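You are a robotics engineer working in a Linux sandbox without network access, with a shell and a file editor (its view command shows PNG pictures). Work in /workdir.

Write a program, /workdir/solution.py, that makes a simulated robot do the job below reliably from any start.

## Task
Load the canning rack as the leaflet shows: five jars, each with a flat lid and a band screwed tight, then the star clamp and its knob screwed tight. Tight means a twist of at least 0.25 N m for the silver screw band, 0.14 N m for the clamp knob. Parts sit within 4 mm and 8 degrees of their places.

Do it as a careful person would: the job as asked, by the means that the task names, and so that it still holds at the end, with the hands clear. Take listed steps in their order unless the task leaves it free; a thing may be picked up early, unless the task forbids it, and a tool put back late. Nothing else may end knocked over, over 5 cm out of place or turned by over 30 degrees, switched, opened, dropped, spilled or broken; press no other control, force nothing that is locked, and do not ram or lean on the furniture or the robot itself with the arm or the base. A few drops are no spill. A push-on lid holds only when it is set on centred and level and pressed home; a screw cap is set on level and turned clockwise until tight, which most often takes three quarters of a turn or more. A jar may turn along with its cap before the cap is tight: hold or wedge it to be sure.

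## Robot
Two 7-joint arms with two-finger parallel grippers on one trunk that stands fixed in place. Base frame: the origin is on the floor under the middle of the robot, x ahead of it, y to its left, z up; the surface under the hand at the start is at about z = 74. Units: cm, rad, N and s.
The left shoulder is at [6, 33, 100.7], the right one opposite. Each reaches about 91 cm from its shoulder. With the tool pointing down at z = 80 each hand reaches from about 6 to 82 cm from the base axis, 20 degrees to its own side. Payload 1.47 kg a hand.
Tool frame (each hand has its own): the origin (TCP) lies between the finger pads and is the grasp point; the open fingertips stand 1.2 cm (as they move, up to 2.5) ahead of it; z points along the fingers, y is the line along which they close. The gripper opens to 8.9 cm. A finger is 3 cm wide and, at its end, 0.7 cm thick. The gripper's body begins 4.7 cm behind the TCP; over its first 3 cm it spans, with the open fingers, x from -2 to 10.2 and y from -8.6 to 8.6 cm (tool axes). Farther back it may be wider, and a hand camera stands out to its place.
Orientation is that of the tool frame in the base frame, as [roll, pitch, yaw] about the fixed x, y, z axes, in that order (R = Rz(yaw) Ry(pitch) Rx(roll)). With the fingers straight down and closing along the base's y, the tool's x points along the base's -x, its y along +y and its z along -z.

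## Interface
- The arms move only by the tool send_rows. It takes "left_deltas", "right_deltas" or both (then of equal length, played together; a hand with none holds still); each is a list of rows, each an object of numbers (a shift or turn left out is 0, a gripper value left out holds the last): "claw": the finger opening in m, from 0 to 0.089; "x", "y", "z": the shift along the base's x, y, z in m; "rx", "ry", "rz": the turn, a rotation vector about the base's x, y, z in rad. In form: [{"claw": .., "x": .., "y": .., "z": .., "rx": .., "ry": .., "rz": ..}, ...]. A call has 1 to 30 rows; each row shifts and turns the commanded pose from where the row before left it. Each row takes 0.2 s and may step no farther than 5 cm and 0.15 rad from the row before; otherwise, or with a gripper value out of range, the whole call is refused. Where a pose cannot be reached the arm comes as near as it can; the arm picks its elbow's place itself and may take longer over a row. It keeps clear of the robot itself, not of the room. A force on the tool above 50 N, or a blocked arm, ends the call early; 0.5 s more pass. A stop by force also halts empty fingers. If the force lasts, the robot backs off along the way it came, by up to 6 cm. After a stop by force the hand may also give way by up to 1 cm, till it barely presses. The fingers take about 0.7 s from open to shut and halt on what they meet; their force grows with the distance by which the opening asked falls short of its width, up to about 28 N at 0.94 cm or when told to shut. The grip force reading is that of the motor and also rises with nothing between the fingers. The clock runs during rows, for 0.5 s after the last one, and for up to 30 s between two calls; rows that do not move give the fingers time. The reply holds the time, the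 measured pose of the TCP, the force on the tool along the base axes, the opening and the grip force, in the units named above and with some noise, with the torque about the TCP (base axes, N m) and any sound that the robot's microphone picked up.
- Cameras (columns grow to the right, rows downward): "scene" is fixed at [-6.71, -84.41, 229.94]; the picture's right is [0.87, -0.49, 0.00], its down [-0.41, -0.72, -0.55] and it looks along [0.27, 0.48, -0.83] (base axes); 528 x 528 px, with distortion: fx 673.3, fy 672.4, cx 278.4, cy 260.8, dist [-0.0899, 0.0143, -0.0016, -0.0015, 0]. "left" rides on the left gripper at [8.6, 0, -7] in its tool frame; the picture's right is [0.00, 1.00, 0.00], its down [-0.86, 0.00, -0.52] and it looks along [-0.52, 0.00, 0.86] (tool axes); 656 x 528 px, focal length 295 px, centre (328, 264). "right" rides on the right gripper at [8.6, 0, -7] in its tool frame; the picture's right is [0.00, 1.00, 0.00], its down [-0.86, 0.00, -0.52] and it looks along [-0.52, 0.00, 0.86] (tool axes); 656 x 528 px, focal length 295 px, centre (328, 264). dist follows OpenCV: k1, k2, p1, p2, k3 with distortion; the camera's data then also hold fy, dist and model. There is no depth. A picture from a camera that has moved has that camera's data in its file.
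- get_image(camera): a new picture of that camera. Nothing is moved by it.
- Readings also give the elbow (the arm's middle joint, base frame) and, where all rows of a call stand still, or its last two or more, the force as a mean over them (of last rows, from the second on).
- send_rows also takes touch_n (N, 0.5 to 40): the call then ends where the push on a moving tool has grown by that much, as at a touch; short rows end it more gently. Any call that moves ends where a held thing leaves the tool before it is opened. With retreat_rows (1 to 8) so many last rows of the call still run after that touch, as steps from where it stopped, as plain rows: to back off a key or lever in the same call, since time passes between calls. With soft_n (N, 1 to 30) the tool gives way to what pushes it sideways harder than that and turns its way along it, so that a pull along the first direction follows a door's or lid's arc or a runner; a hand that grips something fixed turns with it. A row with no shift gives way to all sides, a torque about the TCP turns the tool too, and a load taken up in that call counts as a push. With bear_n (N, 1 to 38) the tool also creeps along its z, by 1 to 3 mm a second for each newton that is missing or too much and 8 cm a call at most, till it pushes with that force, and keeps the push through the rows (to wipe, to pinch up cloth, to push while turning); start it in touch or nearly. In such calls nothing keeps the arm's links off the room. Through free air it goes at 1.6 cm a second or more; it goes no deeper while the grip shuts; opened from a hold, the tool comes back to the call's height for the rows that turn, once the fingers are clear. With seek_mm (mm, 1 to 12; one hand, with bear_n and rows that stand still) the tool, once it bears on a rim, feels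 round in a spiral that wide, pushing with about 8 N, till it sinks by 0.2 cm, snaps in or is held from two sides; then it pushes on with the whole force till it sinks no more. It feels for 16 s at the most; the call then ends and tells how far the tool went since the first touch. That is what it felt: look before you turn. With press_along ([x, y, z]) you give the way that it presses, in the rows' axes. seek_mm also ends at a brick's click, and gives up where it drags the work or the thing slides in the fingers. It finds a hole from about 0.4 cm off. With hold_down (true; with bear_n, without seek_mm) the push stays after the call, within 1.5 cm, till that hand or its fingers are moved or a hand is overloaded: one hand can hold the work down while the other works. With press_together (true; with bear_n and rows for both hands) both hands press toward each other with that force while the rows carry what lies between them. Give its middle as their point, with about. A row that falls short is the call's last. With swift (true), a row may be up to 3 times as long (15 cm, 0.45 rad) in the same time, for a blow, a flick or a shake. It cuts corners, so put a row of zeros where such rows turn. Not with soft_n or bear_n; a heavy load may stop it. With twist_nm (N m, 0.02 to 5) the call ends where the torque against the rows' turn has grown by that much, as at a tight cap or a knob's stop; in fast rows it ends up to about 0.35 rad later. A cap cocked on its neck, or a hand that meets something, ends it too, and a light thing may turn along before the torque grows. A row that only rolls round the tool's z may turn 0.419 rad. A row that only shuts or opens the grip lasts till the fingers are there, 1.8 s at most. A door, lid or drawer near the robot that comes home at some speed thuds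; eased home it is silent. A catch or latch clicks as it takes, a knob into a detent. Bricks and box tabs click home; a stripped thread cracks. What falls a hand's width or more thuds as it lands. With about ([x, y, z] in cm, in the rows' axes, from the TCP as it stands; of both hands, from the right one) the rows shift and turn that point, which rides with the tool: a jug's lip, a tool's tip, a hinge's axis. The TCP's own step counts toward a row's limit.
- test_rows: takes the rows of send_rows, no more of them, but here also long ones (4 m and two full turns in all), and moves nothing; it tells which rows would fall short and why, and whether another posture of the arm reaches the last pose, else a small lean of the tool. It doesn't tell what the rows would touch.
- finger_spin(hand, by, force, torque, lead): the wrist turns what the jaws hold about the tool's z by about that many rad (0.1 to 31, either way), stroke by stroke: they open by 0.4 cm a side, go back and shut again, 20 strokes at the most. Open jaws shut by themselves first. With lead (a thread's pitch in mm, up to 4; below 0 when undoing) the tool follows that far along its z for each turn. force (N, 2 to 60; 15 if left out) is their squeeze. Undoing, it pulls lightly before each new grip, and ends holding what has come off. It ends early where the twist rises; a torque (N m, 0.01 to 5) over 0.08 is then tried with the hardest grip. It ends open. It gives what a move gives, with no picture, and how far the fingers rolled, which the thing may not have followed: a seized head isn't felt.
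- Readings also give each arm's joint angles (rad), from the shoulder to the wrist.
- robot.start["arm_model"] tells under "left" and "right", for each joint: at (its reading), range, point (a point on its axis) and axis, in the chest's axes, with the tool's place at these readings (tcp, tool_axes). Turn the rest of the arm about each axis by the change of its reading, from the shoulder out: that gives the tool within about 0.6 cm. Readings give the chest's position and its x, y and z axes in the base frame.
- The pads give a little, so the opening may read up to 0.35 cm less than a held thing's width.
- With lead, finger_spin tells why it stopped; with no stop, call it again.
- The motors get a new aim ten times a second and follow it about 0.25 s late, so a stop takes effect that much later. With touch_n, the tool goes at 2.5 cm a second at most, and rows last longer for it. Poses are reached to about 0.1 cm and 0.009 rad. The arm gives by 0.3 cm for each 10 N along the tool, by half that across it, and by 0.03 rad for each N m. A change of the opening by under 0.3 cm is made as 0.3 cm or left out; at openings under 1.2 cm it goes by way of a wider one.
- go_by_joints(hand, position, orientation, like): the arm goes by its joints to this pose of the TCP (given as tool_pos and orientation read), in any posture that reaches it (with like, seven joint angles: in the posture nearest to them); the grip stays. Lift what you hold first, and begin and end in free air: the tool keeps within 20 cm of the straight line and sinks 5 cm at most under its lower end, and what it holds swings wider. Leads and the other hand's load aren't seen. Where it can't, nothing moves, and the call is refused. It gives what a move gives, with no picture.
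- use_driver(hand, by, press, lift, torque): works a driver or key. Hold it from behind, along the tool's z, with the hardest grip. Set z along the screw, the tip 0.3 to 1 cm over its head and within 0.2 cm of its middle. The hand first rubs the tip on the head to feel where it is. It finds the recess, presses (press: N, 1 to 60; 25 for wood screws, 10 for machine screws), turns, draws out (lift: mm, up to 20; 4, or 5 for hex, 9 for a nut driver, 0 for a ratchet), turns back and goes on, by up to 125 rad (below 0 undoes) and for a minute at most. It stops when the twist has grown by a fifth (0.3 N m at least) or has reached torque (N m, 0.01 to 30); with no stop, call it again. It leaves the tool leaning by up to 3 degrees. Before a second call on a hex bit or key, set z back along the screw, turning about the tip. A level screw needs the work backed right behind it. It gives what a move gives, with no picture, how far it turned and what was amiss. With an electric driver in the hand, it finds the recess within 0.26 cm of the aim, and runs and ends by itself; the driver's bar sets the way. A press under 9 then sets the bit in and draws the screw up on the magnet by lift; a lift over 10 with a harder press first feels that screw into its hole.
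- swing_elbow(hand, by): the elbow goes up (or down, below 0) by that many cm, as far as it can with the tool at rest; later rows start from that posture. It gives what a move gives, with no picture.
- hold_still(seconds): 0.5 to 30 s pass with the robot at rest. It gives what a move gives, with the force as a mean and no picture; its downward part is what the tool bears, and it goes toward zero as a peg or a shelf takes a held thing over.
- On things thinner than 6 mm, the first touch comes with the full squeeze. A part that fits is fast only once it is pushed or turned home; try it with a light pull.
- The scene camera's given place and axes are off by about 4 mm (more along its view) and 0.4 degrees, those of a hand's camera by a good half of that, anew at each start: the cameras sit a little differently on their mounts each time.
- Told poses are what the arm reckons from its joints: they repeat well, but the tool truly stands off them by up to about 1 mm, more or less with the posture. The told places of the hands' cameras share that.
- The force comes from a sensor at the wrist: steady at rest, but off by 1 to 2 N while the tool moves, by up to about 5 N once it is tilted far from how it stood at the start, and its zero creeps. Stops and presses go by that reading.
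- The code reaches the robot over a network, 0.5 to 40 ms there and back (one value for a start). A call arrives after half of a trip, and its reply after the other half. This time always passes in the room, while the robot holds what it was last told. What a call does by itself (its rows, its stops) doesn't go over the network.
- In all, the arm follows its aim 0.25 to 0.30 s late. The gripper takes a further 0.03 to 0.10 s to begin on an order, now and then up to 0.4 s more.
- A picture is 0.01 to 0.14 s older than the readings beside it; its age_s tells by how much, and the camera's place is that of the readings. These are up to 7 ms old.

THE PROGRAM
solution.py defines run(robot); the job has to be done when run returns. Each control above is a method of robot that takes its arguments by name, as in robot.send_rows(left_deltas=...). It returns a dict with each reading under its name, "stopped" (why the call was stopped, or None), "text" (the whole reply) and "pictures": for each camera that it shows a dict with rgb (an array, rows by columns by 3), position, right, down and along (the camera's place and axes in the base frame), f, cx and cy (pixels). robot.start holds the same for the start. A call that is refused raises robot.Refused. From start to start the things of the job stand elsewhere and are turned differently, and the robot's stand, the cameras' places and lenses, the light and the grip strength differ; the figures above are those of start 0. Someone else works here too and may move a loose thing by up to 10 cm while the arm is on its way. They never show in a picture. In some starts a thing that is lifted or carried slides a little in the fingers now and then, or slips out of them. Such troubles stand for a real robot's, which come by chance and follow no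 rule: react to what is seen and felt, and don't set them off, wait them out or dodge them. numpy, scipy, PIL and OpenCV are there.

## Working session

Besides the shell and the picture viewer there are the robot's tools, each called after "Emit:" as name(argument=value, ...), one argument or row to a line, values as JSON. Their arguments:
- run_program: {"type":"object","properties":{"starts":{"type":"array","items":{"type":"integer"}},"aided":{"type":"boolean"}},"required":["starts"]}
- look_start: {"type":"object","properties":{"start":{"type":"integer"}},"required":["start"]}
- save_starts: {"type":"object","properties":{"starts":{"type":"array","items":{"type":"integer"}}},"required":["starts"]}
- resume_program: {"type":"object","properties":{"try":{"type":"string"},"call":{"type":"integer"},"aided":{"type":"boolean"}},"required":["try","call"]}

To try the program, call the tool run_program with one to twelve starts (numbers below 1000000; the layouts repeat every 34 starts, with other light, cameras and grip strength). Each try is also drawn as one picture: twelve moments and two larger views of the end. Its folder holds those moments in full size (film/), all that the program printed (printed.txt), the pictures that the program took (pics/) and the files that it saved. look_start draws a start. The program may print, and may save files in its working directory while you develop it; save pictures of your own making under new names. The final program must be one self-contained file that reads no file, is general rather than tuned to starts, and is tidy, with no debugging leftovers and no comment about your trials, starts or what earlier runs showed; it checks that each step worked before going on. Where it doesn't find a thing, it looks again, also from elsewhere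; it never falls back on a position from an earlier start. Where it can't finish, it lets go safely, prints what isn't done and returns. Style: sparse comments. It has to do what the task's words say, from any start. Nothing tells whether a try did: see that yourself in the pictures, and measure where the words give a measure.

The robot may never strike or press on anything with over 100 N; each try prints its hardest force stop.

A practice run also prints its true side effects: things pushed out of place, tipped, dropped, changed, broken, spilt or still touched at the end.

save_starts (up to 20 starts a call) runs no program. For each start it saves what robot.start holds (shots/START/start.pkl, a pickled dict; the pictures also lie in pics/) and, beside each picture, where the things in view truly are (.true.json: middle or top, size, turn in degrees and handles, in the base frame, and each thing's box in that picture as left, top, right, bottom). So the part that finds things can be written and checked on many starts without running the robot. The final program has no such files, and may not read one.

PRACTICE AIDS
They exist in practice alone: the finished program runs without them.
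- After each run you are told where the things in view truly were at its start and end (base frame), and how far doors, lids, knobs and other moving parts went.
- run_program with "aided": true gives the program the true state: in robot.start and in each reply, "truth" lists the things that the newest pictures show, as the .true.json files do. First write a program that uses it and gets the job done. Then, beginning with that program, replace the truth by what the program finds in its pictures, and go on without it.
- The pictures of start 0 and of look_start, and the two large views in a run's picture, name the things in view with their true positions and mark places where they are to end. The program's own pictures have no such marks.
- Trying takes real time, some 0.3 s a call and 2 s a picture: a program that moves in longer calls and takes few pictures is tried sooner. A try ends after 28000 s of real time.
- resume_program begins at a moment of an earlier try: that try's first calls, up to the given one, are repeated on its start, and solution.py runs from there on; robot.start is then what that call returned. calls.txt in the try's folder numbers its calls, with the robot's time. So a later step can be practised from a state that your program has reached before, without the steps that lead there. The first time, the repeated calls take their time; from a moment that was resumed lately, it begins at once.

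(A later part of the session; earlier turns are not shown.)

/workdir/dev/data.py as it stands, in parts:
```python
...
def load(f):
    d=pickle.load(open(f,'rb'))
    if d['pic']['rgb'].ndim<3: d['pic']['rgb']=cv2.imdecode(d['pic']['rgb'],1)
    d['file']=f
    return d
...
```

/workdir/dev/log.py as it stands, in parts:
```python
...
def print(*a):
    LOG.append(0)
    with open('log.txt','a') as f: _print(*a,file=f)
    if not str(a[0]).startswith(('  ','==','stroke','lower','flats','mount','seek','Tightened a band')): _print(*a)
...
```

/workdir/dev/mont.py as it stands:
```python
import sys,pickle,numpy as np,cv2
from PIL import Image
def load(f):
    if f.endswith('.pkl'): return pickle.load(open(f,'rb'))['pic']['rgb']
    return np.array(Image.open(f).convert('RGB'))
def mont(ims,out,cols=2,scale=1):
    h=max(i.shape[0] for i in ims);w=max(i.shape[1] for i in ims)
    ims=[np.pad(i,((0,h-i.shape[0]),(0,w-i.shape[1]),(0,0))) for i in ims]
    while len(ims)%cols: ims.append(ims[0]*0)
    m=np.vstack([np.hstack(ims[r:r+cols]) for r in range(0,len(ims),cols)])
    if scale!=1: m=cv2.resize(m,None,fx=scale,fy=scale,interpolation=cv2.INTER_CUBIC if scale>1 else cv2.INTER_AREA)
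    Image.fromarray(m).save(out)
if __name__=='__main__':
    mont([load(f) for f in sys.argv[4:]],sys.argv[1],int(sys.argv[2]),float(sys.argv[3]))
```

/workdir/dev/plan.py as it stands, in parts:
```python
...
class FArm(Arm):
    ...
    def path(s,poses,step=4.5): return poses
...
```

```bash
cd /workdir; cat dev/tr.sh dev/lg.sh; grep -n "loose\|Trouble\|^==\|measure lid" runs/037_start0/log.txt | sed -n '/== lid/,$p' | sed -e "s/('band'[^)]*), //g; s/('star'[^)]*), //; s/('knob'[^)]*)//" | cut -c1-220 | head -70
```

```text
#!/bin/bash
# run pattern before after [width]
n=$(awk -v p="$2" '/^[0-9]+ /{n=$1} $0 ~ p {print n; exit}' runs/$1/log.txt)
dev/lg.sh $1 $((n-$3)) $((n+$4)) ${5:-130} | grep -v "^ *loose" | sed -E 's/ J \[[^]]*\]//; s/ Tz [-0-9.]*//'
#!/bin/bash
# run first-call last-call [width]
awk -v a=$2 -v b=$3 '/^[0-9]+ /{n=$1} n>=a && n<=b' runs/$1/log.txt | grep -v "  spot" | sed -E "s/ o \[[^]]*, ([^],]*)\]/ y\1/; s/; the commanded pose now.*//; s/stopped in row/ST/; s/the force on the tool changed by as much as was asked/touch/; s/ j7 [-0-9.]*//; s/ +/ /g; s/, /,/g" | cut -c1-${4:-150}
279:== lid 1
287:  measure lid [ 60.54 -12.95  74.  ] [ 0.8 -1. ] yaw 0.000 sup 0.56 scale 0.017
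288:  measure lid [ 60.08 -11.88  75.8 ] [ 0.07 -0.02] yaw 0.000 sup 1.00 scale -0.003
291:  measure lid [ 60.11 -11.87  75.8 ] [0.03 0.01] yaw 0.000 sup 0.82 scale 0.023
301:  Trouble: the right arm did not arrive (forced drop)
313:  measure lid [55.57 13.97 81.6 ] [-0.6   0.38] yaw 0.000 sup 0.12 scale 0.002
316:  measure lid [55.73 13.96 81.6 ] [-0.44  0.63] yaw 0.000 sup 0.22 scale 0.038
319:  measure lid [55.79 13.52 81.6 ] [-0.38  0.19] yaw 0.000 sup 0.28 scale 0.000
340:  loose [('lid', 52.7, -16.9, 75.8), ('lid', 53.7, -25.0, 75.8), ('lid', 61.1, -20.0, 75.8), ('lid', 62.0, -28.1, 75.8), ('lid', 48.8, -9.5, 75.8), ]
349:  measure lid [49.05 -8.49 74.  ] [0.5  0.81] yaw 0.000 sup 0.43 scale 0.015
350:  measure lid [49.36 -8.86 75.8 ] [0.54 0.59] yaw 0.000 sup 0.61 scale -0.034
353:  measure lid [49.03 -8.41 74.  ] [0.48 0.92] yaw 0.000 sup 0.43 scale 0.003
354:  measure lid [49.34 -8.71 75.8 ] [0.51 0.74] yaw 0.000 sup 0.74 scale -0.057
357:  measure lid [49.11 -8.41 74.  ] [0.39 0.75] yaw 0.000 sup 0.54 scale 0.019
358:  measure lid [49.24 -8.77 75.8 ] [0.41 0.68] yaw 0.000 sup 0.76 scale -0.067
361:  measure lid [49.71 -8.25 75.8 ] [0.47 0.52] yaw 0.000 sup 0.28 scale 0.011
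362:  Trouble: the lid is no longer under the hand
373:  measure lid [49.1  -8.43 74.  ] [-0.01  0.06] yaw 0.000 sup 0.47 scale 0.002
374:  measure lid [49.31 -8.92 75.8 ] [ 0.07 -0.16] yaw 0.000 sup 0.58 scale -0.011
377:  measure lid [48.99 -8.35 74.  ] [0.03 0.3 ] yaw 0.000 sup 0.40 scale -0.019
378:  measure lid [49.34 -8.68 75.8 ] [0.11 0.09] yaw 0.000 sup 0.78 scale -0.043
381:  measure lid [49.44 -8.42 75.8 ] [0.1  0.25] yaw 0.000 sup 0.25 scale 0.032
382:  Trouble: the lid is no longer under the hand
393:  measure lid [49.09 -8.43 74.  ] [-0.11 -0.03] yaw 0.000 sup 0.54 scale -0.006
394:  measure lid [49.34 -8.9  75.8 ] [-0.01 -0.23] yaw 0.000 sup 0.68 scale -0.017
397:  measure lid [48.99 -8.36 74.  ] [-0.07  0.19] yaw 0.000 sup 0.42 scale -0.024
398:  measure lid [49.37 -8.69 75.8 ] [ 0.03 -0.01] yaw 0.000 sup 0.68 scale -0.032
401:  measure lid [49.09 -8.39 74.  ] [-0.14 -0.01] yaw 0.000 sup 0.51 scale 0.006
402:  measure lid [49.27 -8.75 75.8 ] [-0.07 -0.08] yaw 0.000 sup 0.78 scale -0.055
405:  measure lid [49.41 -8.45 75.8 ] [0.14 0.3 ] yaw 0.000 sup 0.33 scale 0.019
408:  Trouble: the lid was not gripped
419:  measure lid [48.93 -7.92 74.  ] [-0.02  0.82] yaw 0.000 sup 0.61 scale 0.001
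420:  measure lid [49.29 -8.16 75.8 ] [0.02 0.59] yaw 0.000 sup 0.82 scale -0.049
423:  measure lid [49.22 -8.39 74.8 ] [-0.07 -0.23] yaw 0.000 sup 0.35 scale -0.019
426:  Trouble: the lid was not gripped
438:  measure lid [49.08 -6.84 74.  ] [-0.25  1.18] yaw 0.000 sup 0.60 scale 0.000
439:  measure lid [49.06 -7.42 75.8 ] [-0.18  0.91] yaw 0.000 sup 0.65 scale -0.045
440:  measure lid [49.11 -7.1  74.8 ] [-0.18  1.06] yaw 0.000 sup 0.79 scale -0.010
443:  measure lid [49.06 -6.96 74.  ] [-0.05  0.14] yaw 0.000 sup 0.42 scale -0.020
446:  Trouble: the lid was not gripped
458:  measure lid [48.8 -6.4 74. ] [-0.31  0.7 ] yaw 0.000 sup 0.67 scale -0.005
459:  measure lid [48.77 -6.95 75.8 ] [-0.24  0.45] yaw 0.000 sup 0.56 scale -0.048
462:  measure lid [48.73 -6.46 74.  ] [-0.38  0.65] yaw 0.000 sup 0.81 scale 0.053
463:  measure lid [49.05 -6.73 75.8 ] [-0.35  0.48] yaw 0.000 sup 0.78 scale -0.028
466:  measure lid [48.99 -6.47 74.  ] [ 0.26 -0.02] yaw 0.000 sup 0.28 scale 0.003
469:  Trouble: the lid was not gripped
476:== lid 0
483:  measure lid [48.32 -6.07 74.  ] [-0.41  0.39] yaw 0.000 sup 0.96 scale 0.053
484:  measure lid [48.26 -6.48 75.8 ] [-0.38  0.28] yaw 0.000 sup 0.60 scale -0.091
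487:  measure lid [48.35 -6.02 74.  ] [0.04 0.06] yaw 0.000 sup 0.42 scale -0.016
490:  Trouble: the lid was not gripped
502:  measure lid [48.09 -6.05 74.  ] [-0.23  0.02] yaw 0.000 sup 1.00 scale 0.055
503:  measure lid [48.02 -6.44 75.8 ] [-0.2  -0.07] yaw 0.000 sup 0.60 scale -0.083
506:  measure lid [48.16 -5.99 74.  ] [0.07 0.06] yaw 0.000 sup 0.39 scale -0.013
509:  Trouble: the lid was not gripped
521:  measure lid [47.84 -5.98 74.  ] [-0.25  0.07] yaw 0.000 sup 0.96 scale 0.060
522:  measure lid [47.77 -6.37 75.8 ] [-0.22 -0.01] yaw 0.000 sup 0.62 scale -0.085
525:  measure lid [47.87 -5.92 74.  ] [0.03 0.06] yaw 0.000 sup 0.42 scale -0.008
528:  Trouble: the lid was not gripped
540:  measure lid [47.55 -5.89 74.  ] [-0.29  0.09] yaw 0.000 sup 0.97 scale 0.056
541:  measure lid [47.49 -6.28 75.8 ] [-0.26 -0.  ] yaw 0.000 sup 0.60 scale -0.078
544:  measure lid [47.56 -5.83 74.  ] [0.   0.06] yaw 0.000 sup 0.43 scale -0.005
547:  Trouble: the lid was not gripped
559:  measure lid [47.24 -5.79 74.  ] [-0.32  0.1 ] yaw 0.000 sup 0.93 scale 0.060
560:  measure lid [47.17 -6.21 75.8 ] [-0.28 -0.01] yaw 0.000 sup 0.61 scale -0.066
563:  measure lid [47.33 -5.73 74.  ] [0.1  0.06] yaw 0.000 sup 0.47 scale -0.010
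566:  Trouble: the lid was not gripped
578:  measure lid [46.97 -5.71 74.  ] [-0.26  0.08] yaw 0.000 sup 0.94 scale 0.064
579:  measure lid [46.91 -6.1  75.8 ] [-0.23 -0.01] yaw 0.000 sup 0.60 scale -0.069
582:  measure lid [46.98 -5.67 74.  ] [0.01 0.04] yaw 0.000 sup 0.44 scale -0.019
```

```bash
cd /workdir && grep -n "loose\|Trouble\|^==\|measure lid" runs/037_start27/log.txt | sed -n '/== lid/,$p' | sed -e "s/('band'[^)]*), //g; s/('star'[^)]*), //; s/('knob'[^)]*)//" | cut -c1-220 | head -30; grep -n "after drop" runs/037_start{0,27,16,12,4}/log.txt | grep PIC | cut -c1-80 | head -40
```

```text
573:== lid 1
581:  measure lid [ 69.22 -18.17  74.  ] [ 0.77 -0.98] yaw 0.000 sup 0.42 scale 0.035
582:  measure lid [ 68.77 -17.16  75.8 ] [0.02 0.03] yaw 0.000 sup 1.00 scale -0.011
585:  measure lid [ 68.81 -17.18  75.8 ] [ 0.04 -0.02] yaw 0.000 sup 0.81 scale 0.022
595:  Trouble: the right arm did not arrive (forced drop)
607:  measure lid [61.77  7.1  81.6 ] [ 0.27 -0.52] yaw 0.000 sup 0.31 scale 0.020
610:  measure lid [62.44  7.58 81.6 ] [ 0.44 -0.29] yaw 0.000 sup 0.29 scale 0.015
613:  measure lid [61.83  8.25 81.6 ] [-0.66  0.14] yaw 0.000 sup 0.35 scale -0.020
634:  loose [('lid', 67.5, -33.5, 75.8), ('lid', 68.1, -25.3, 75.8), ('lid', 60.7, -20.7, 75.8), ('lid', 60.0, -28.8, 75.8), ('lid', 53.8, -14.0, 75.8), ]
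649:  loose [('lid', 67.5, -33.5, 75.8), ('lid', 68.1, -25.3, 75.8), ('lid', 60.7, -20.7, 75.8), ('lid', 60.0, -28.8, 75.8), ('lid', 54.4, -13.0, 75.8), ]
659:  measure lid [ 54.5  -13.35  74.  ] [ 0.13 -0.7 ] yaw 0.000 sup 0.94 scale 0.038
660:  measure lid [ 54.54 -13.47  75.8 ] [ 0.18 -0.51] yaw 0.000 sup 0.58 scale -0.032
663:  measure lid [ 54.47 -13.34  74.  ] [-0.02  0.01] yaw 0.000 sup 1.00 scale 0.049
666:  Trouble: the lid was not gripped
678:  measure lid [ 54.17 -13.31  74.  ] [-0.33  0.04] yaw 0.000 sup 0.90 scale 0.042
679:  measure lid [ 53.99 -13.43  75.8 ] [-0.29  0.16] yaw 0.000 sup 0.51 scale -0.051
682:  measure lid [ 54.13 -13.29  74.  ] [-0.03  0.01] yaw 0.000 sup 1.00 scale 0.046
685:  Trouble: the lid was not gripped
697:  measure lid [ 53.92 -13.25  74.  ] [-0.25  0.06] yaw 0.000 sup 0.94 scale 0.041
698:  measure lid [ 53.79 -13.35  75.8 ] [-0.16  0.2 ] yaw 0.000 sup 0.51 scale -0.025
701:  measure lid [ 53.9  -13.25  74.  ] [-0.02 -0.01] yaw 0.000 sup 1.00 scale 0.048
704:  Trouble: the lid was not gripped
716:  measure lid [ 53.66 -13.18  74.  ] [-0.26  0.07] yaw 0.000 sup 0.94 scale 0.045
717:  measure lid [ 53.77 -13.43  75.8 ] [-0.18  0.14] yaw 0.000 sup 0.50 scale -0.070
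720:  measure lid [ 53.64 -13.2   74.  ] [-0.02 -0.02] yaw 0.000 sup 0.94 scale 0.052
723:  Trouble: the lid was not gripped
735:  measure lid [ 53.22 -13.19  74.  ] [-0.44 -0.01] yaw 0.000 sup 0.93 scale 0.043
736:  measure lid [ 53.03 -13.27  75.8 ] [-0.4   0.15] yaw 0.000 sup 0.47 scale -0.022
739:  measure lid [ 53.23 -13.2   74.  ] [ 0.01 -0.01] yaw 0.000 sup 0.97 scale 0.048
742:  Trouble: the lid was not gripped
runs/037_start0/log.txt:72:61 PIC left after drop
runs/037_start0/log.txt:300:209 PIC right after drop
runs/037_start27/log.txt:71:60 PIC left after drop
runs/037_start27/log.txt:594:467 PIC right after drop
runs/037_start16/log.txt:94:82 PIC left after drop
runs/037_start16/log.txt:427:308 PIC left after drop
runs/037_start16/log.txt:518:374 PIC left after drop
runs/037_start12/log.txt:70:59 PIC left after drop
runs/037_start12/log.txt:481:334 PIC right after drop
runs/037_start12/log.txt:641:448 PIC right after drop
runs/037_start12/log.txt:815:569 PIC right after drop
runs/037_start12/log.txt:905:634 PIC right after drop
runs/037_start12/log.txt:996:700 PIC right after drop
runs/037_start4/log.txt:93:81 PIC left after drop
runs/037_start4/log.txt:350:255 PIC right after drop
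runs/037_start4/log.txt:453:328 PIC right after drop
runs/037_start4/log.txt:615:442 PIC right after drop
runs/037_start4/log.txt:763:557 PIC right after drop
```

```bash
cd /workdir && dev/tr.sh 037_start27 "lid was not gripped" 5 3 170; dev/tr.sh 037_start16 "lid was not gripped" 5 2 170;  dev/tr.sh 037_start12 "lid was not gripped" 5 40 170 | grep -v "n[123] p.*g [0-9.]* 0\.[0-2] $"; cat dev/data.py | head -30; grep -n "PIC.*\(inspect\|hover\) lid" runs/037_start27/log.txt | sed -n 3,6p;  grep -n "PIC.*\(inspect\|hover\) lid" runs/037_start16/log.txt | sed -n 7,10p
```

```text
521 l t912 n12 p [54.76,-7.87,89.97] y-1.658 F [-0.3,-0.4,0.2] g 6.2 0.1 
522 PIC left inspect lid
 measure lid [ 54.5 -13.35 74. ] [ 0.13 -0.7 ] yaw 0.000 sup 0.94 scale 0.038
 measure lid [ 54.54 -13.47 75.8 ] [ 0.18 -0.51] yaw 0.000 sup 0.58 scale -0.032
523 l t914 n7 p [54.48,-13.31,78.53] y-1.662 F [-0.5,-0.7,0.3] g 6.2 0.0 
524 PIC left hover lid
 measure lid [ 54.47 -13.34 74. ] [-0.02 0.01] yaw 0.000 sup 1.00 scale 0.049
525 l t916 n5 {'touch_n': 4.0} p [54.53,-13.48,76.88] y-1.664 F [-0.9,-0.8,1.7] g 6.2 0.0 ST 5 (left hand): touch
526 l t917 n1 p [54.67,-13.45,77.15] y-1.663 F [1.2,-2.1,4.2] g 4.32 0.9 
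 Trouble: the lid was not gripped
527 l t918 n1 p [54.67,-13.45,77.14] y-1.663 F [1.3,-2.0,3.9] g 4.32 1.3 
528 l t920 n8 p [54.51,-13.41,89.67] y-1.665 F [-0.4,-0.7,0.4] g 4.28 0.0 
529 l t921 n2 p [54.7,-13.43,89.94] y-1.664 F [-0.2,-0.7,0.1] g 4.28 0.0 
411 l t700 n7 p [54.74,5.25,89.94] y-0.517 F [0.5,0.4,0.2] g 6.2 0.0 
412 PIC left inspect lid
 measure lid [59.89 2.05 74. ] [ 1.03 -0.75] yaw 0.000 sup 0.82 scale 0.023
 measure lid [59.92 1.78 75.8 ] [ 0.8 -0.88] yaw 0.000 sup 0.29 scale -0.013
413 l t702 n7 p [59.9,2.04,78.56] y-0.523 F [0.4,0.4,0.1] g 6.2 0.0 
414 PIC left hover lid
 measure lid [59.88 2.08 74. ] [-0.01 0.02] yaw 0.000 sup 0.97 scale 0.044
415 l t704 n5 {'touch_n': 4.0} p [59.91,2.04,76.89] y-0.52 F [0.3,0.7,0.8] g 6.2 0.1 ST 5 (left hand): touch
416 l t705 n1 p [59.96,1.9,77.2] y-0.522 F [0.1,-0.5,3.8] g 4.32 0.5 
 Trouble: the lid was not gripped
417 l t706 n1 p [59.96,1.9,77.2] y-0.522 F [0.0,-0.5,4.0] g 4.32 0.8 
418 l t708 n8 p [59.9,2.05,89.72] y-0.522 F [0.3,0.3,-0.1] g 4.28 0.1 
373 l t578 n16 p [57.62,-1.4,90.0] y-2.067 F [0.0,0.2,-0.4] g 6.25 0.1 
374 PIC left inspect lid
 measure lid [55.79 -6.87 74. ] [ 0.44 -1.19] yaw 0.000 sup 0.81 scale 0.009
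 measure lid [55.82 -6.98 75.8 ] [ 0.61 -1.04] yaw 0.000 sup 0.50 scale -0.007
375 l t580 n7 p [55.78,-6.86,78.52] y-2.074 F [0.1,0.3,-0.2] g 6.25 0.1 
376 PIC left hover lid
 measure lid [55.76 -6.81 74. ] [-0.03 0.06] yaw 0.000 sup 1.00 scale 0.028
377 l t582 n5 {'touch_n': 4.0} p [55.8,-6.97,76.81] y-2.065 F [0.3,-0.4,1.1] g 6.25 0.6 ST 5 (left hand): touch
378 l t583 n1 p [55.96,-6.94,77.16] y-2.065 F [0.8,0.2,5.4] g 4.28 0.8 
 Trouble: the lid was not gripped
379 l t584 n1 p [55.96,-6.94,77.16] y-2.065 F [1.1,0.1,5.3] g 4.28 1.0 
380 l t586 n8 p [55.8,-6.83,89.56] y-2.065 F [0.3,0.2,-0.4] g 4.25 0.1 
384 l t593 n16 p [53.85,10.27,94.05] y-0.447 F [0.0,0.2,-0.5] g 4.25 0.1 
385 PIC left rack
 measure rack [56.01 9.22 74. ] [ 0.03 -0.04] yaw 0.049 sup 0.69 scale -0.036
387 l t596 n7 p [52.78,-3.19,89.94] y-0.873 F [0.3,0.0,-0.2] g 6.15 0.0 
388 PIC left inspect lid
 measure lid [55.61 -6.82 74. ] [-0.18 0.04] yaw 0.000 sup 0.94 scale 0.026
 measure lid [55.86 -7.19 75.8 ] [-0.13 -0.09] yaw 0.000 sup 0.65 scale -0.050
389 l t598 n7 p [55.56,-6.82,80.58] y-0.877 F [-0.1,0.0,-0.1] g 6.15 0.0 
390 PIC left hover lid
 measure lid [55.61 -6.81 74. ] [0. 0.01] yaw 0.000 sup 0.97 scale 0.030
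391 l t601 n9 {'touch_n': 4.0} p [55.79,-6.85,76.84] y-0.877 F [-0.1,0.3,0.5] g 6.15 0.6 ST 9 (left hand): touch
392 l t602 n1 p [55.85,-6.89,77.15] y-0.874 F [1.7,0.0,3.3] g 4.28 0.9 
 Trouble: the lid was not gripped
393 l t602 n1 p [55.85,-6.89,77.15] y-0.874 F [1.7,0.0,3.3] g 4.28 1.0 
394 l t605 n8 p [55.75,-6.85,89.69] y-0.876 F [0.0,0.2,-0.6] g 4.25 0.1 
398 l t610 n7 p [53.95,10.17,94.02] y-0.443 F [-0.1,0.2,-0.3] g 4.25 0.0 
399 PIC left rack
 measure rack [56.04 9.24 74. ] [0.03 0.02] yaw 0.049 sup 0.71 scale -0.032
401 l t613 n9 p [51.02,-7.87,89.98] y0.227 F [0.2,0.4,-0.6] g 6.15 0.2 
402 PIC left inspect lid
 measure lid [55.11 -6.97 74. ] [-0.5 -0.15] yaw 0.000 sup 0.97 scale 0.021
 measure lid [55.5 -7.03 75.8 ] [-0.41 -0.29] yaw 0.000 sup 0.62 scale -0.043
403 l t615 n6 p [55.1,-6.95,80.6] y0.227 F [0.1,0.1,-0.7] g 6.15 0.1 
404 PIC left hover lid
 measure lid [55.07 -6.99 74. ] [-0.03 -0.02] yaw 0.000 sup 0.92 scale 0.030
405 l t617 n9 {'touch_n': 4.0} p [55.11,-6.98,76.32] y0.218 F [-0.3,-0.3,-0.6] g 6.15 0.0 
406 l t619 n1 p [55.11,-6.96,76.34] y0.218 F [-0.5,0.8,2.0] g 4.8 16.2 
 held lid [-0.02 0.03 2.14] tilt 0 yaw -89.0 [55.1,-7.0,74.2]
 Trouble: the lid may be tilted in the hand
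407 l t620 n1 p [55.11,-6.96,76.34] y0.218 F [-0.4,0.6,2.1] g 4.8 16.3 
 held lid [-0.02 0.03 2.14] tilt 0 yaw -89.0 [55.1,-7.0,74.2]
408 l t621 n6 p [55.12,-7.03,80.26] y0.218 F [-0.2,0.4,-0.5] g 4.8 16.1 
 held lid [-0.01 -0.04 2.06] tilt 0 yaw -89.0 [55.1,-7.0,78.2]
409 l t629 n13 {'touch_n': 5} p [40.04,2.06,79.19] y-0.738 F [0.1,0.0,-0.7] g 4.8 16.3 
 held lid [-0.06 0. 2.09] tilt 1 yaw -144.0 [40.0,2.1,77.1]
410 l t633 n20 {'touch_n': 4.0} p [39.98,2.02,76.34] y-0.738 F [-0.3,0.2,-0.2] g 4.8 17.0 ST 17 (left hand): touch
 held lid [-0.11 -0.01 2.14] tilt 0 yaw -144.0 [39.9,2.1,74.2]
lower lid [-0.04 0.01 0. ] [-0.3 0.2 -0.2]
413 l t637 n8 p [39.93,2.02,89.99] y-0.738 F [-0.1,0.2,-0.7] g 5.8 0.0 
416 l t641 n7 p [54.11,10.29,94.01] y-0.447 F [-0.1,0.3,-0.6] g 5.8 0.0 
417 PIC left rack
 measure rack [56.03 9.26 74. ] [-0.01 0.02] yaw 0.049 sup 0.73 scale -0.027
import pickle,glob,cv2,numpy as np,sys
sys.path.insert(0,'/workdir/dev')
from mont import mont
def load(f):
    d=pickle.load(open(f,'rb'))
    if d['pic']['rgb'].ndim<3: d['pic']['rgb']=cv2.imdecode(d['pic']['rgb'],1)
    d['file']=f
    return d
def every(run,tag=None,cam=None):
    out=[]
    for f in sorted(glob.glob(run+'/v*.pkl')):
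        d=pickle.load(open(f,'rb'))
        if (tag is None or str(d['tag']).startswith(tag)) and (cam is None or d['cam']==cam): out.append(load(f))
    return out
if __name__=='__main__':
    run=sys.argv[1]; ims=[load('%s/v%04d.pkl'%(run,int(n)))['pic']['rgb'] for n in sys.argv[4:]]
    mont(ims,'dev/v.png',int(sys.argv[2]),float(sys.argv[3]))
658:522 PIC left inspect lid
662:524 PIC left hover lid
677:536 PIC left inspect lid
681:538 PIC left hover lid
563:412 PIC left inspect lid
567:414 PIC left hover lid
582:426 PIC left inspect lid
586:428 PIC left hover lid
```

```bash
cd /workdir && python - <<'E'
import sys; sys.path.insert(0,'dev')
from data import *
L=[('27',522),('27',524),('16',412),('16',414),('12',374),('12',376)]
mont([load('runs/037_start%s/v%04d.pkl'%a)['pic']['rgb'] for a in L],'dev/v.png',3,0.8)
for a in L[::2]:
    d=load('runs/037_start%s/v%04d.pkl'%a); print([(t['name'],t['centre'],t['tilt'],t.get('size')) for t in d['truth'] if not any(n in t['name'] for n in('jar','band'))])
E
```

```text
[('round canning rack', [58.3, 2.8, 79.6], 0, [22.0, 22.0, 11.2]), ('flat gold lid', [54.5, -13.4, 74.2], 0, [4.8, 4.8, 0.5]), ('flat gold lid', [68.2, -25.3, 76.0], 0, [4.8, 4.8, 0.5]), ('flat gold lid', [67.6, -33.5, 76.0], 0, [4.8, 4.8, 0.5]), ('flat gold lid', [60.8, -20.7, 76.0], 0, [4.8, 4.8, 0.5]), ('flat gold lid', [60.2, -28.8, 76.0], 0, [4.8, 4.8, 0.5]), ('blue star clamp', [67.9, 34.6, 76.5], 16, [13.4, 12.7, 1.6])]
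[('round canning rack', [46.9, 14.6, 79.6], 0, [22.0, 22.0, 11.2]), ('flat gold lid', [48.5, 21.9, 81.8], 0, [4.8, 4.8, 0.5]), ('flat gold lid', [62.6, -13.0, 76.0], 0, [4.8, 4.8, 0.5]), ('flat gold lid', [62.4, -21.2, 76.0], 0, [4.8, 4.8, 0.5]), ('flat gold lid', [59.9, 2.1, 74.2], 0, [4.8, 4.8, 0.5]), ('flat gold lid', [54.7, -16.9, 76.0], 0, [4.8, 4.8, 0.5]), ('blue star clamp', [60.6, 30.2, 74.8], 0, [13.4, 12.7, 1.6])]
[('round canning rack', [56.0, 9.3, 79.6], 0, [22.0, 22.0, 11.2]), ('flat gold lid', [55.7, -6.8, 74.2], 0, [4.8, 4.8, 0.5]), ('flat gold lid', [70.5, -18.1, 76.0], 0, [4.8, 4.8, 0.5]), ('flat gold lid', [70.4, -26.3, 76.0], 0, [4.8, 4.8, 0.5]), ('flat gold lid', [62.7, -13.9, 76.0], 0, [4.8, 4.8, 0.5]), ('flat gold lid', [62.7, -22.1, 76.0], 0, [4.8, 4.8, 0.5]), ('blue star clamp', [64.2, 35.8, 75.4], 5, [13.4, 12.7, 1.6])]
```

View /workdir/dev/v.png

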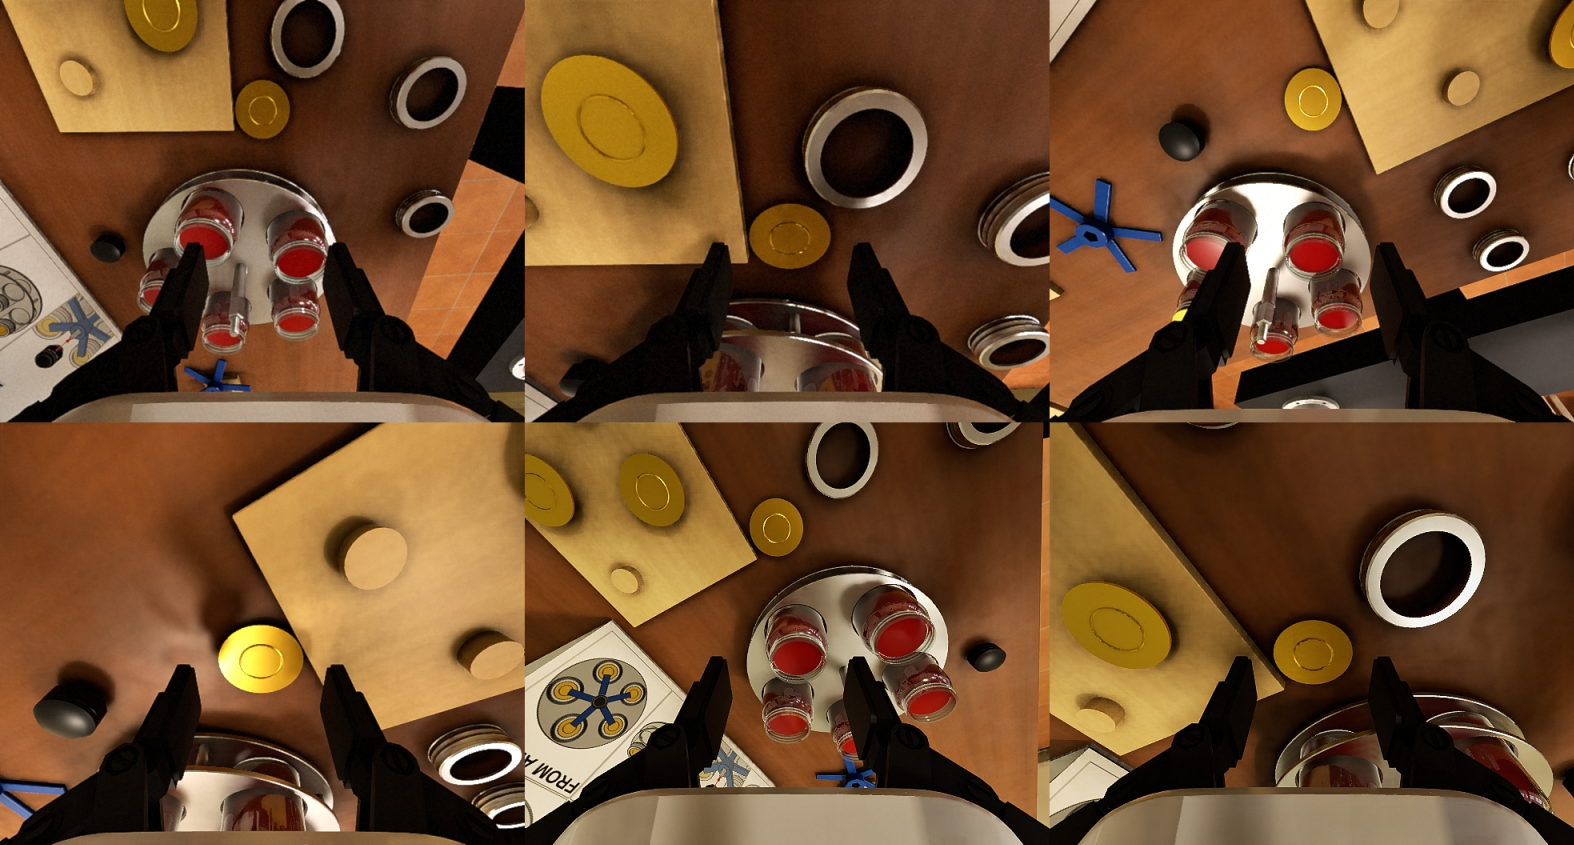

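```bash
cd /workdir && dev/tr.sh 037_start10 "did not go into" 14 1 170; echo ....; dev/tr.sh 037_start16 "jar did not get through" 7 12 210; grep -n "holes\|measure rack" runs/037_start10/log.txt | head -24 | cut -c1-110
```

```text
404 PIC left rack
 measure rack [57.91 15.28 74. ] [-0.01 -0.02] yaw -0.008 sup 0.83 scale 0.009
405 l t715 n1 p [55.81,16.06,94.03] y-0.33 F [0.2,-0.4,-0.4] g 7.2 0.2 
406 l t718 n10 p [41.02,40.06,89.97] y0.199 F [0.5,-0.5,-0.3] g 7.2 0.0 
407 PIC left inspect jar
 measure jar [46.78 41.23 74. ] [-0.02 -0.01] yaw 0.000 sup 0.99 scale 0.010
408 l t720 n6 p [46.81,41.22,84.3] y0.199 F [0.4,-0.4,-0.1] g 7.2 0.0 
409 PIC left hover jar
 measure jar [46.49 41.13 74. ] [-0.29 -0.09] yaw 0.000 sup 0.53 scale 0.055
410 l t723 n11 {'touch_n': 4.0} p [46.81,41.2,79.21] y0.199 F [0.6,-0.2,0.0] g 7.2 0.1 
411 l t724 n1 p [46.82,41.2,79.22] y0.199 F [0.3,-0.5,0.0] g 5.76 21.3 
 held jar [-0.02 -0. 1.62] tilt 0 yaw 89.0 [46.8,41.2,77.6]
412 l t726 n3 p [46.83,41.24,80.46] y0.199 F [0.4,-0.4,-2.3] g 5.76 21.2 
 held jar [-0.02 -0.07 1.66] tilt 0 yaw 89.0 [46.8,41.3,78.8]
413 l t728 n6 p [48.99,30.82,80.34] y-0.223 F [0.6,-0.2,-2.8] g 5.76 22.0 
 held jar [-0. -0.08 1.64] tilt 0 yaw 65.0 [49.0,30.9,78.7]
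414 l t735 n12 {'touch_n': 5} p [60.29,22.43,84.01] y-0.79 F [0.3,-0.5,-2.5] g 5.76 21.3 
 held jar [0.03 0.01 1.61] tilt 0 yaw 33.0 [60.3,22.4,82.4]
415 l t738 n26 {'touch_n': 7.0} p [60.42,22.48,82.87] y-0.798 F [0.6,0.3,0.4] g 5.76 21.0 ST 11 (left hand): touch
 held jar [-0.03 0. 1.67] tilt 2 yaw 32.0 [60.4,22.5,81.2]
seek 2.95
416 l t755 n3 {'bear_n': 5,'seek_mm': 3,'press_along': [0,0,-1]} p [60.39,22.2,82.81] y-0.793 F [1.6,-0.2,2.4] g 5.76 21.3 the left tool wen
 held jar [0. 0.01 1.61] tilt 1 yaw 33.0 [60.4,22.2,81.2]
417 l t756 n3 p [60.52,22.23,82.97] y-0.81 F [0.5,-0.3,-1.7] g 5.76 21.3 
 held jar [-0.07 -0.03 1.57] tilt 2 yaw 32.0 [60.5,22.3,81.4]
418 l t758 n28 {'touch_n': 7.0} p [60.61,22.29,82.82] y-0.81 F [1.2,-0.2,0.0] g 5.76 21.5 ST 7 (left hand): touch
 held jar [-0.02 0. 1.62] tilt 2 yaw 32.0 [60.6,22.3,81.2]
lower jar [ 0.34 -0.05 2.9 ] [ 1.2 -0.2 0. ]
 Trouble: the jar did not go into its hole
419 l t759 n1 p [60.55,22.23,82.81] y-0.81 F [1.4,0.1,1.2] g 5.76 21.2 
 held jar [-0.02 -0.08 1.61] tilt 2 yaw 32.0 [60.6,22.3,81.2]
....
142 PIC left inspect jar
 measure jar [36.33 33.61 74. ] [0.11 0.2 ] yaw 0.000 sup 0.99 scale 0.025
143 l t256 n6 p [36.32,33.62,84.35] y0.016 F [0.2,0.2,0.0] g 7.16 0.1 
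144 PIC left hover jar
 measure jar [36.11 33.56 74. ] [-0.22 -0.05] yaw 0.000 sup 0.72 scale 0.033
145 l t258 n11 {'touch_n': 4.0} p [36.36,33.65,79.2] y0.007 F [-0.2,0.1,0.1] g 7.16 0.0 
146 l t260 n1 p [36.37,33.64,79.21] y0.007 F [0.1,-0.1,0.1] g 5.76 16.9 
 held jar [-0.07 -0.06 1.61] tilt 0 yaw -84.0 [36.3,33.7,77.6]
147 l t261 n3 p [36.41,33.65,80.42] y0.009 F [-0.2,0.1,-2.2] g 5.76 16.4 
 held jar [-0.11 -0.06 1.62] tilt 0 yaw -84.0 [36.3,33.7,78.8]
148 l t264 n9 p [51.02,27.97,84.02] y-0.194 F [-0.1,0.1,-2.2] g 5.76 16.4 
 held jar [-0.14 -0.1 1.62] tilt 0 yaw -96.0 [50.9,28.1,82.4]
149 l t268 n12 {'touch_n': 5} p [52.97,20.88,84.16] y-0.29 F [-0.4,-1.1,0.1] g 5.76 16.5 ST 8 (left hand): touch
 held jar [-0.22 -0.16 3.36] tilt 2 yaw -100.0 [52.8,21.1,80.8]
 Trouble: the jar did not get through to its place
150 l t268 n1 p [53.02,20.92,84.15] y-0.291 F [-1.7,-0.7,2.2] g 5.76 16.7 
 held jar [-0.25 -0.12 3.35] tilt 2 yaw -100.0 [52.8,21.1,80.8]
151 l t270 n2 p [53.0,20.91,84.15] y-0.293 F [-1.3,-0.4,2.9] g 5.76 16.8 
 held jar [-0.25 -0.13 3.35] tilt 2 yaw -100.0 [52.8,21.1,80.8]
152 l t271 n5 p [52.28,28.02,83.86] y-0.199 F [-0.2,-0.1,-2.2] g 5.76 16.6 
 held jar [-0.21 -0.11 3.36] tilt 3 yaw -95.0 [52.1,28.2,80.5]
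153 l t275 n12 {'touch_n': 5} p [47.32,30.89,81.03] y-0.122 F [0.0,0.1,-1.7] g 5.76 17.0 ST 7 (left hand): touch
 held jar [-0.24 -0.09 3.33] tilt 2 yaw -90.0 [47.1,31.0,77.7]
Trouble: the jar did not get through to its place
154 l t276 n1 p [47.36,30.89,81.04] y-0.122 F [0.1,0.1,-2.0] g 5.76 17.3 
 held jar [-0.19 -0.1 3.34] tilt 2 yaw -90.0 [47.2,31.0,77.7]
155 l t277 n2 p [47.37,30.89,81.05] y-0.122 F [0.1,-0.1,-2.0] g 5.76 17.1 
 held jar [-0.2 -0.1 3.35] tilt 2 yaw -90.0 [47.2,31.0,77.7]
156 l t279 n6 {'touch_n': 5} p [43.93,31.06,81.04] y-0.079 F [-0.4,0.1,-0.3] g 5.76 16.2 ST 4 (left hand): touch
 held jar [-0.22 -0.11 3.34] tilt 2 yaw -88.0 [43.7,31.2,77.7]
Trouble: the jar did not get through to its place
157 l t280 n1 p [43.98,31.03,81.02] y-0.087 F [0.2,0.1,-0.4] g 5.76 17.2 
 held jar [-0.29 -0.05 3.32] tilt 2 yaw -88.0 [43.7,31.1,77.7]
158 l t281 n15 {'touch_n': 3.0} p [43.97,31.04,81.02] y-0.087 F [-0.2,0.6,0.7] g 5.76 16.8 ST 2 (left hand): touch
 held jar [-0.3 -0.14 3.32] tilt 2 yaw -88.0 [43.7,31.2,77.7]
159 l t282 n1 p [43.97,31.04,81.02] y-0.087 F [0.0,0.2,0.1] g 7.12 0.1 
160 l t284 n6 p [43.96,31.05,89.98] y-0.086 F [0.2,0.3,-0.2] g 7.12 0.0 
161 r t284 n1 p [35.0,-49.98,103.01] y-0.527 F [0.2,-0.2,-0.1] g 8.88 0.0 
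51:  measure rack [54.27 10.5  74.  ] [-1.15  0.22] yaw 0.000 sup 0.15 scale 0.027
54:  measure rack [57.9  15.28 74.  ] [ 0.01 -0.02] yaw 0.000 sup 0.90 scale 0.008
55:  holes [ 0.02 -0.02  0.  ] yaw 2.506 sup 0.69
82:  measure rack [57.91 15.29 74.  ] [0.01 0.01] yaw -0.008 sup 0.87 scale 0.014
138:  measure rack [57.91 15.28 74.  ] [-0.   -0.02] yaw -0.008 sup 0.87 scale 0.017
194:  measure rack [57.92 15.29 74.  ] [0.01 0.01] yaw -0.008 sup 0.87 scale 0.005
250:  measure rack [57.9  15.29 74.  ] [-0.02  0.  ] yaw -0.008 sup 0.87 scale 0.004
306:  measure rack [57.92 15.3  74.  ] [0.02 0.01] yaw -0.008 sup 0.88 scale 0.004
362:  measure rack [57.89 15.27 74.  ] [-0.03 -0.03] yaw -0.008 sup 0.88 scale 0.014
418:  measure rack [57.88 15.29 74.  ] [-0.01  0.01] yaw -0.008 sup 0.87 scale 0.016
438:  measure rack [57.9 15.3 74. ] [0.02 0.01] yaw -0.008 sup 0.86 scale 0.011
466:  measure rack [57.92 15.3  74.  ] [ 0.03 -0.  ] yaw -0.008 sup 0.87 scale 0.011
494:  measure rack [57.91 15.28 74.  ] [-0.01 -0.02] yaw -0.008 sup 0.83 scale 0.009
538:  measure rack [57.91 15.28 74.  ] [-0.01  0.01] yaw -0.008 sup 0.82 scale 0.006
580:  measure rack [57.89 15.29 74.  ] [-0.02  0.01] yaw -0.008 sup 0.81 scale 0.016
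622:  measure rack [57.9  15.28 74.  ] [ 0.01 -0.01] yaw -0.008 sup 0.83 scale 0.007
662:  measure rack [57.92 15.29 74.  ] [0.02 0.01] yaw -0.008 sup 0.83 scale 0.015
696:  measure rack [57.91 15.27 74.  ] [-0.01 -0.01] yaw -0.008 sup 0.79 scale 0.016
724:  measure rack [57.9  15.26 74.  ] [-0.01 -0.01] yaw -0.008 sup 0.74 scale 0.016
752:  measure rack [57.9  15.26 74.  ] [0. 0.] yaw -0.008 sup 0.60 scale 0.009
778:  measure rack [57.9  15.28 74.  ] [0.   0.02] yaw -0.008 sup 0.67 scale 0.014
812:  measure rack [57.9  15.29 74.  ] [0.   0.01] yaw -0.008 sup 0.67 scale 0.013
843:  measure rack [57.91 15.28 74.  ] [ 0.   -0.01] yaw -0.008 sup 0.73 scale 0.012
871:  measure rack [57.91 15.29 74.  ] [0.01 0.  ] yaw -0.008 sup 0.65 scale 0.005
```

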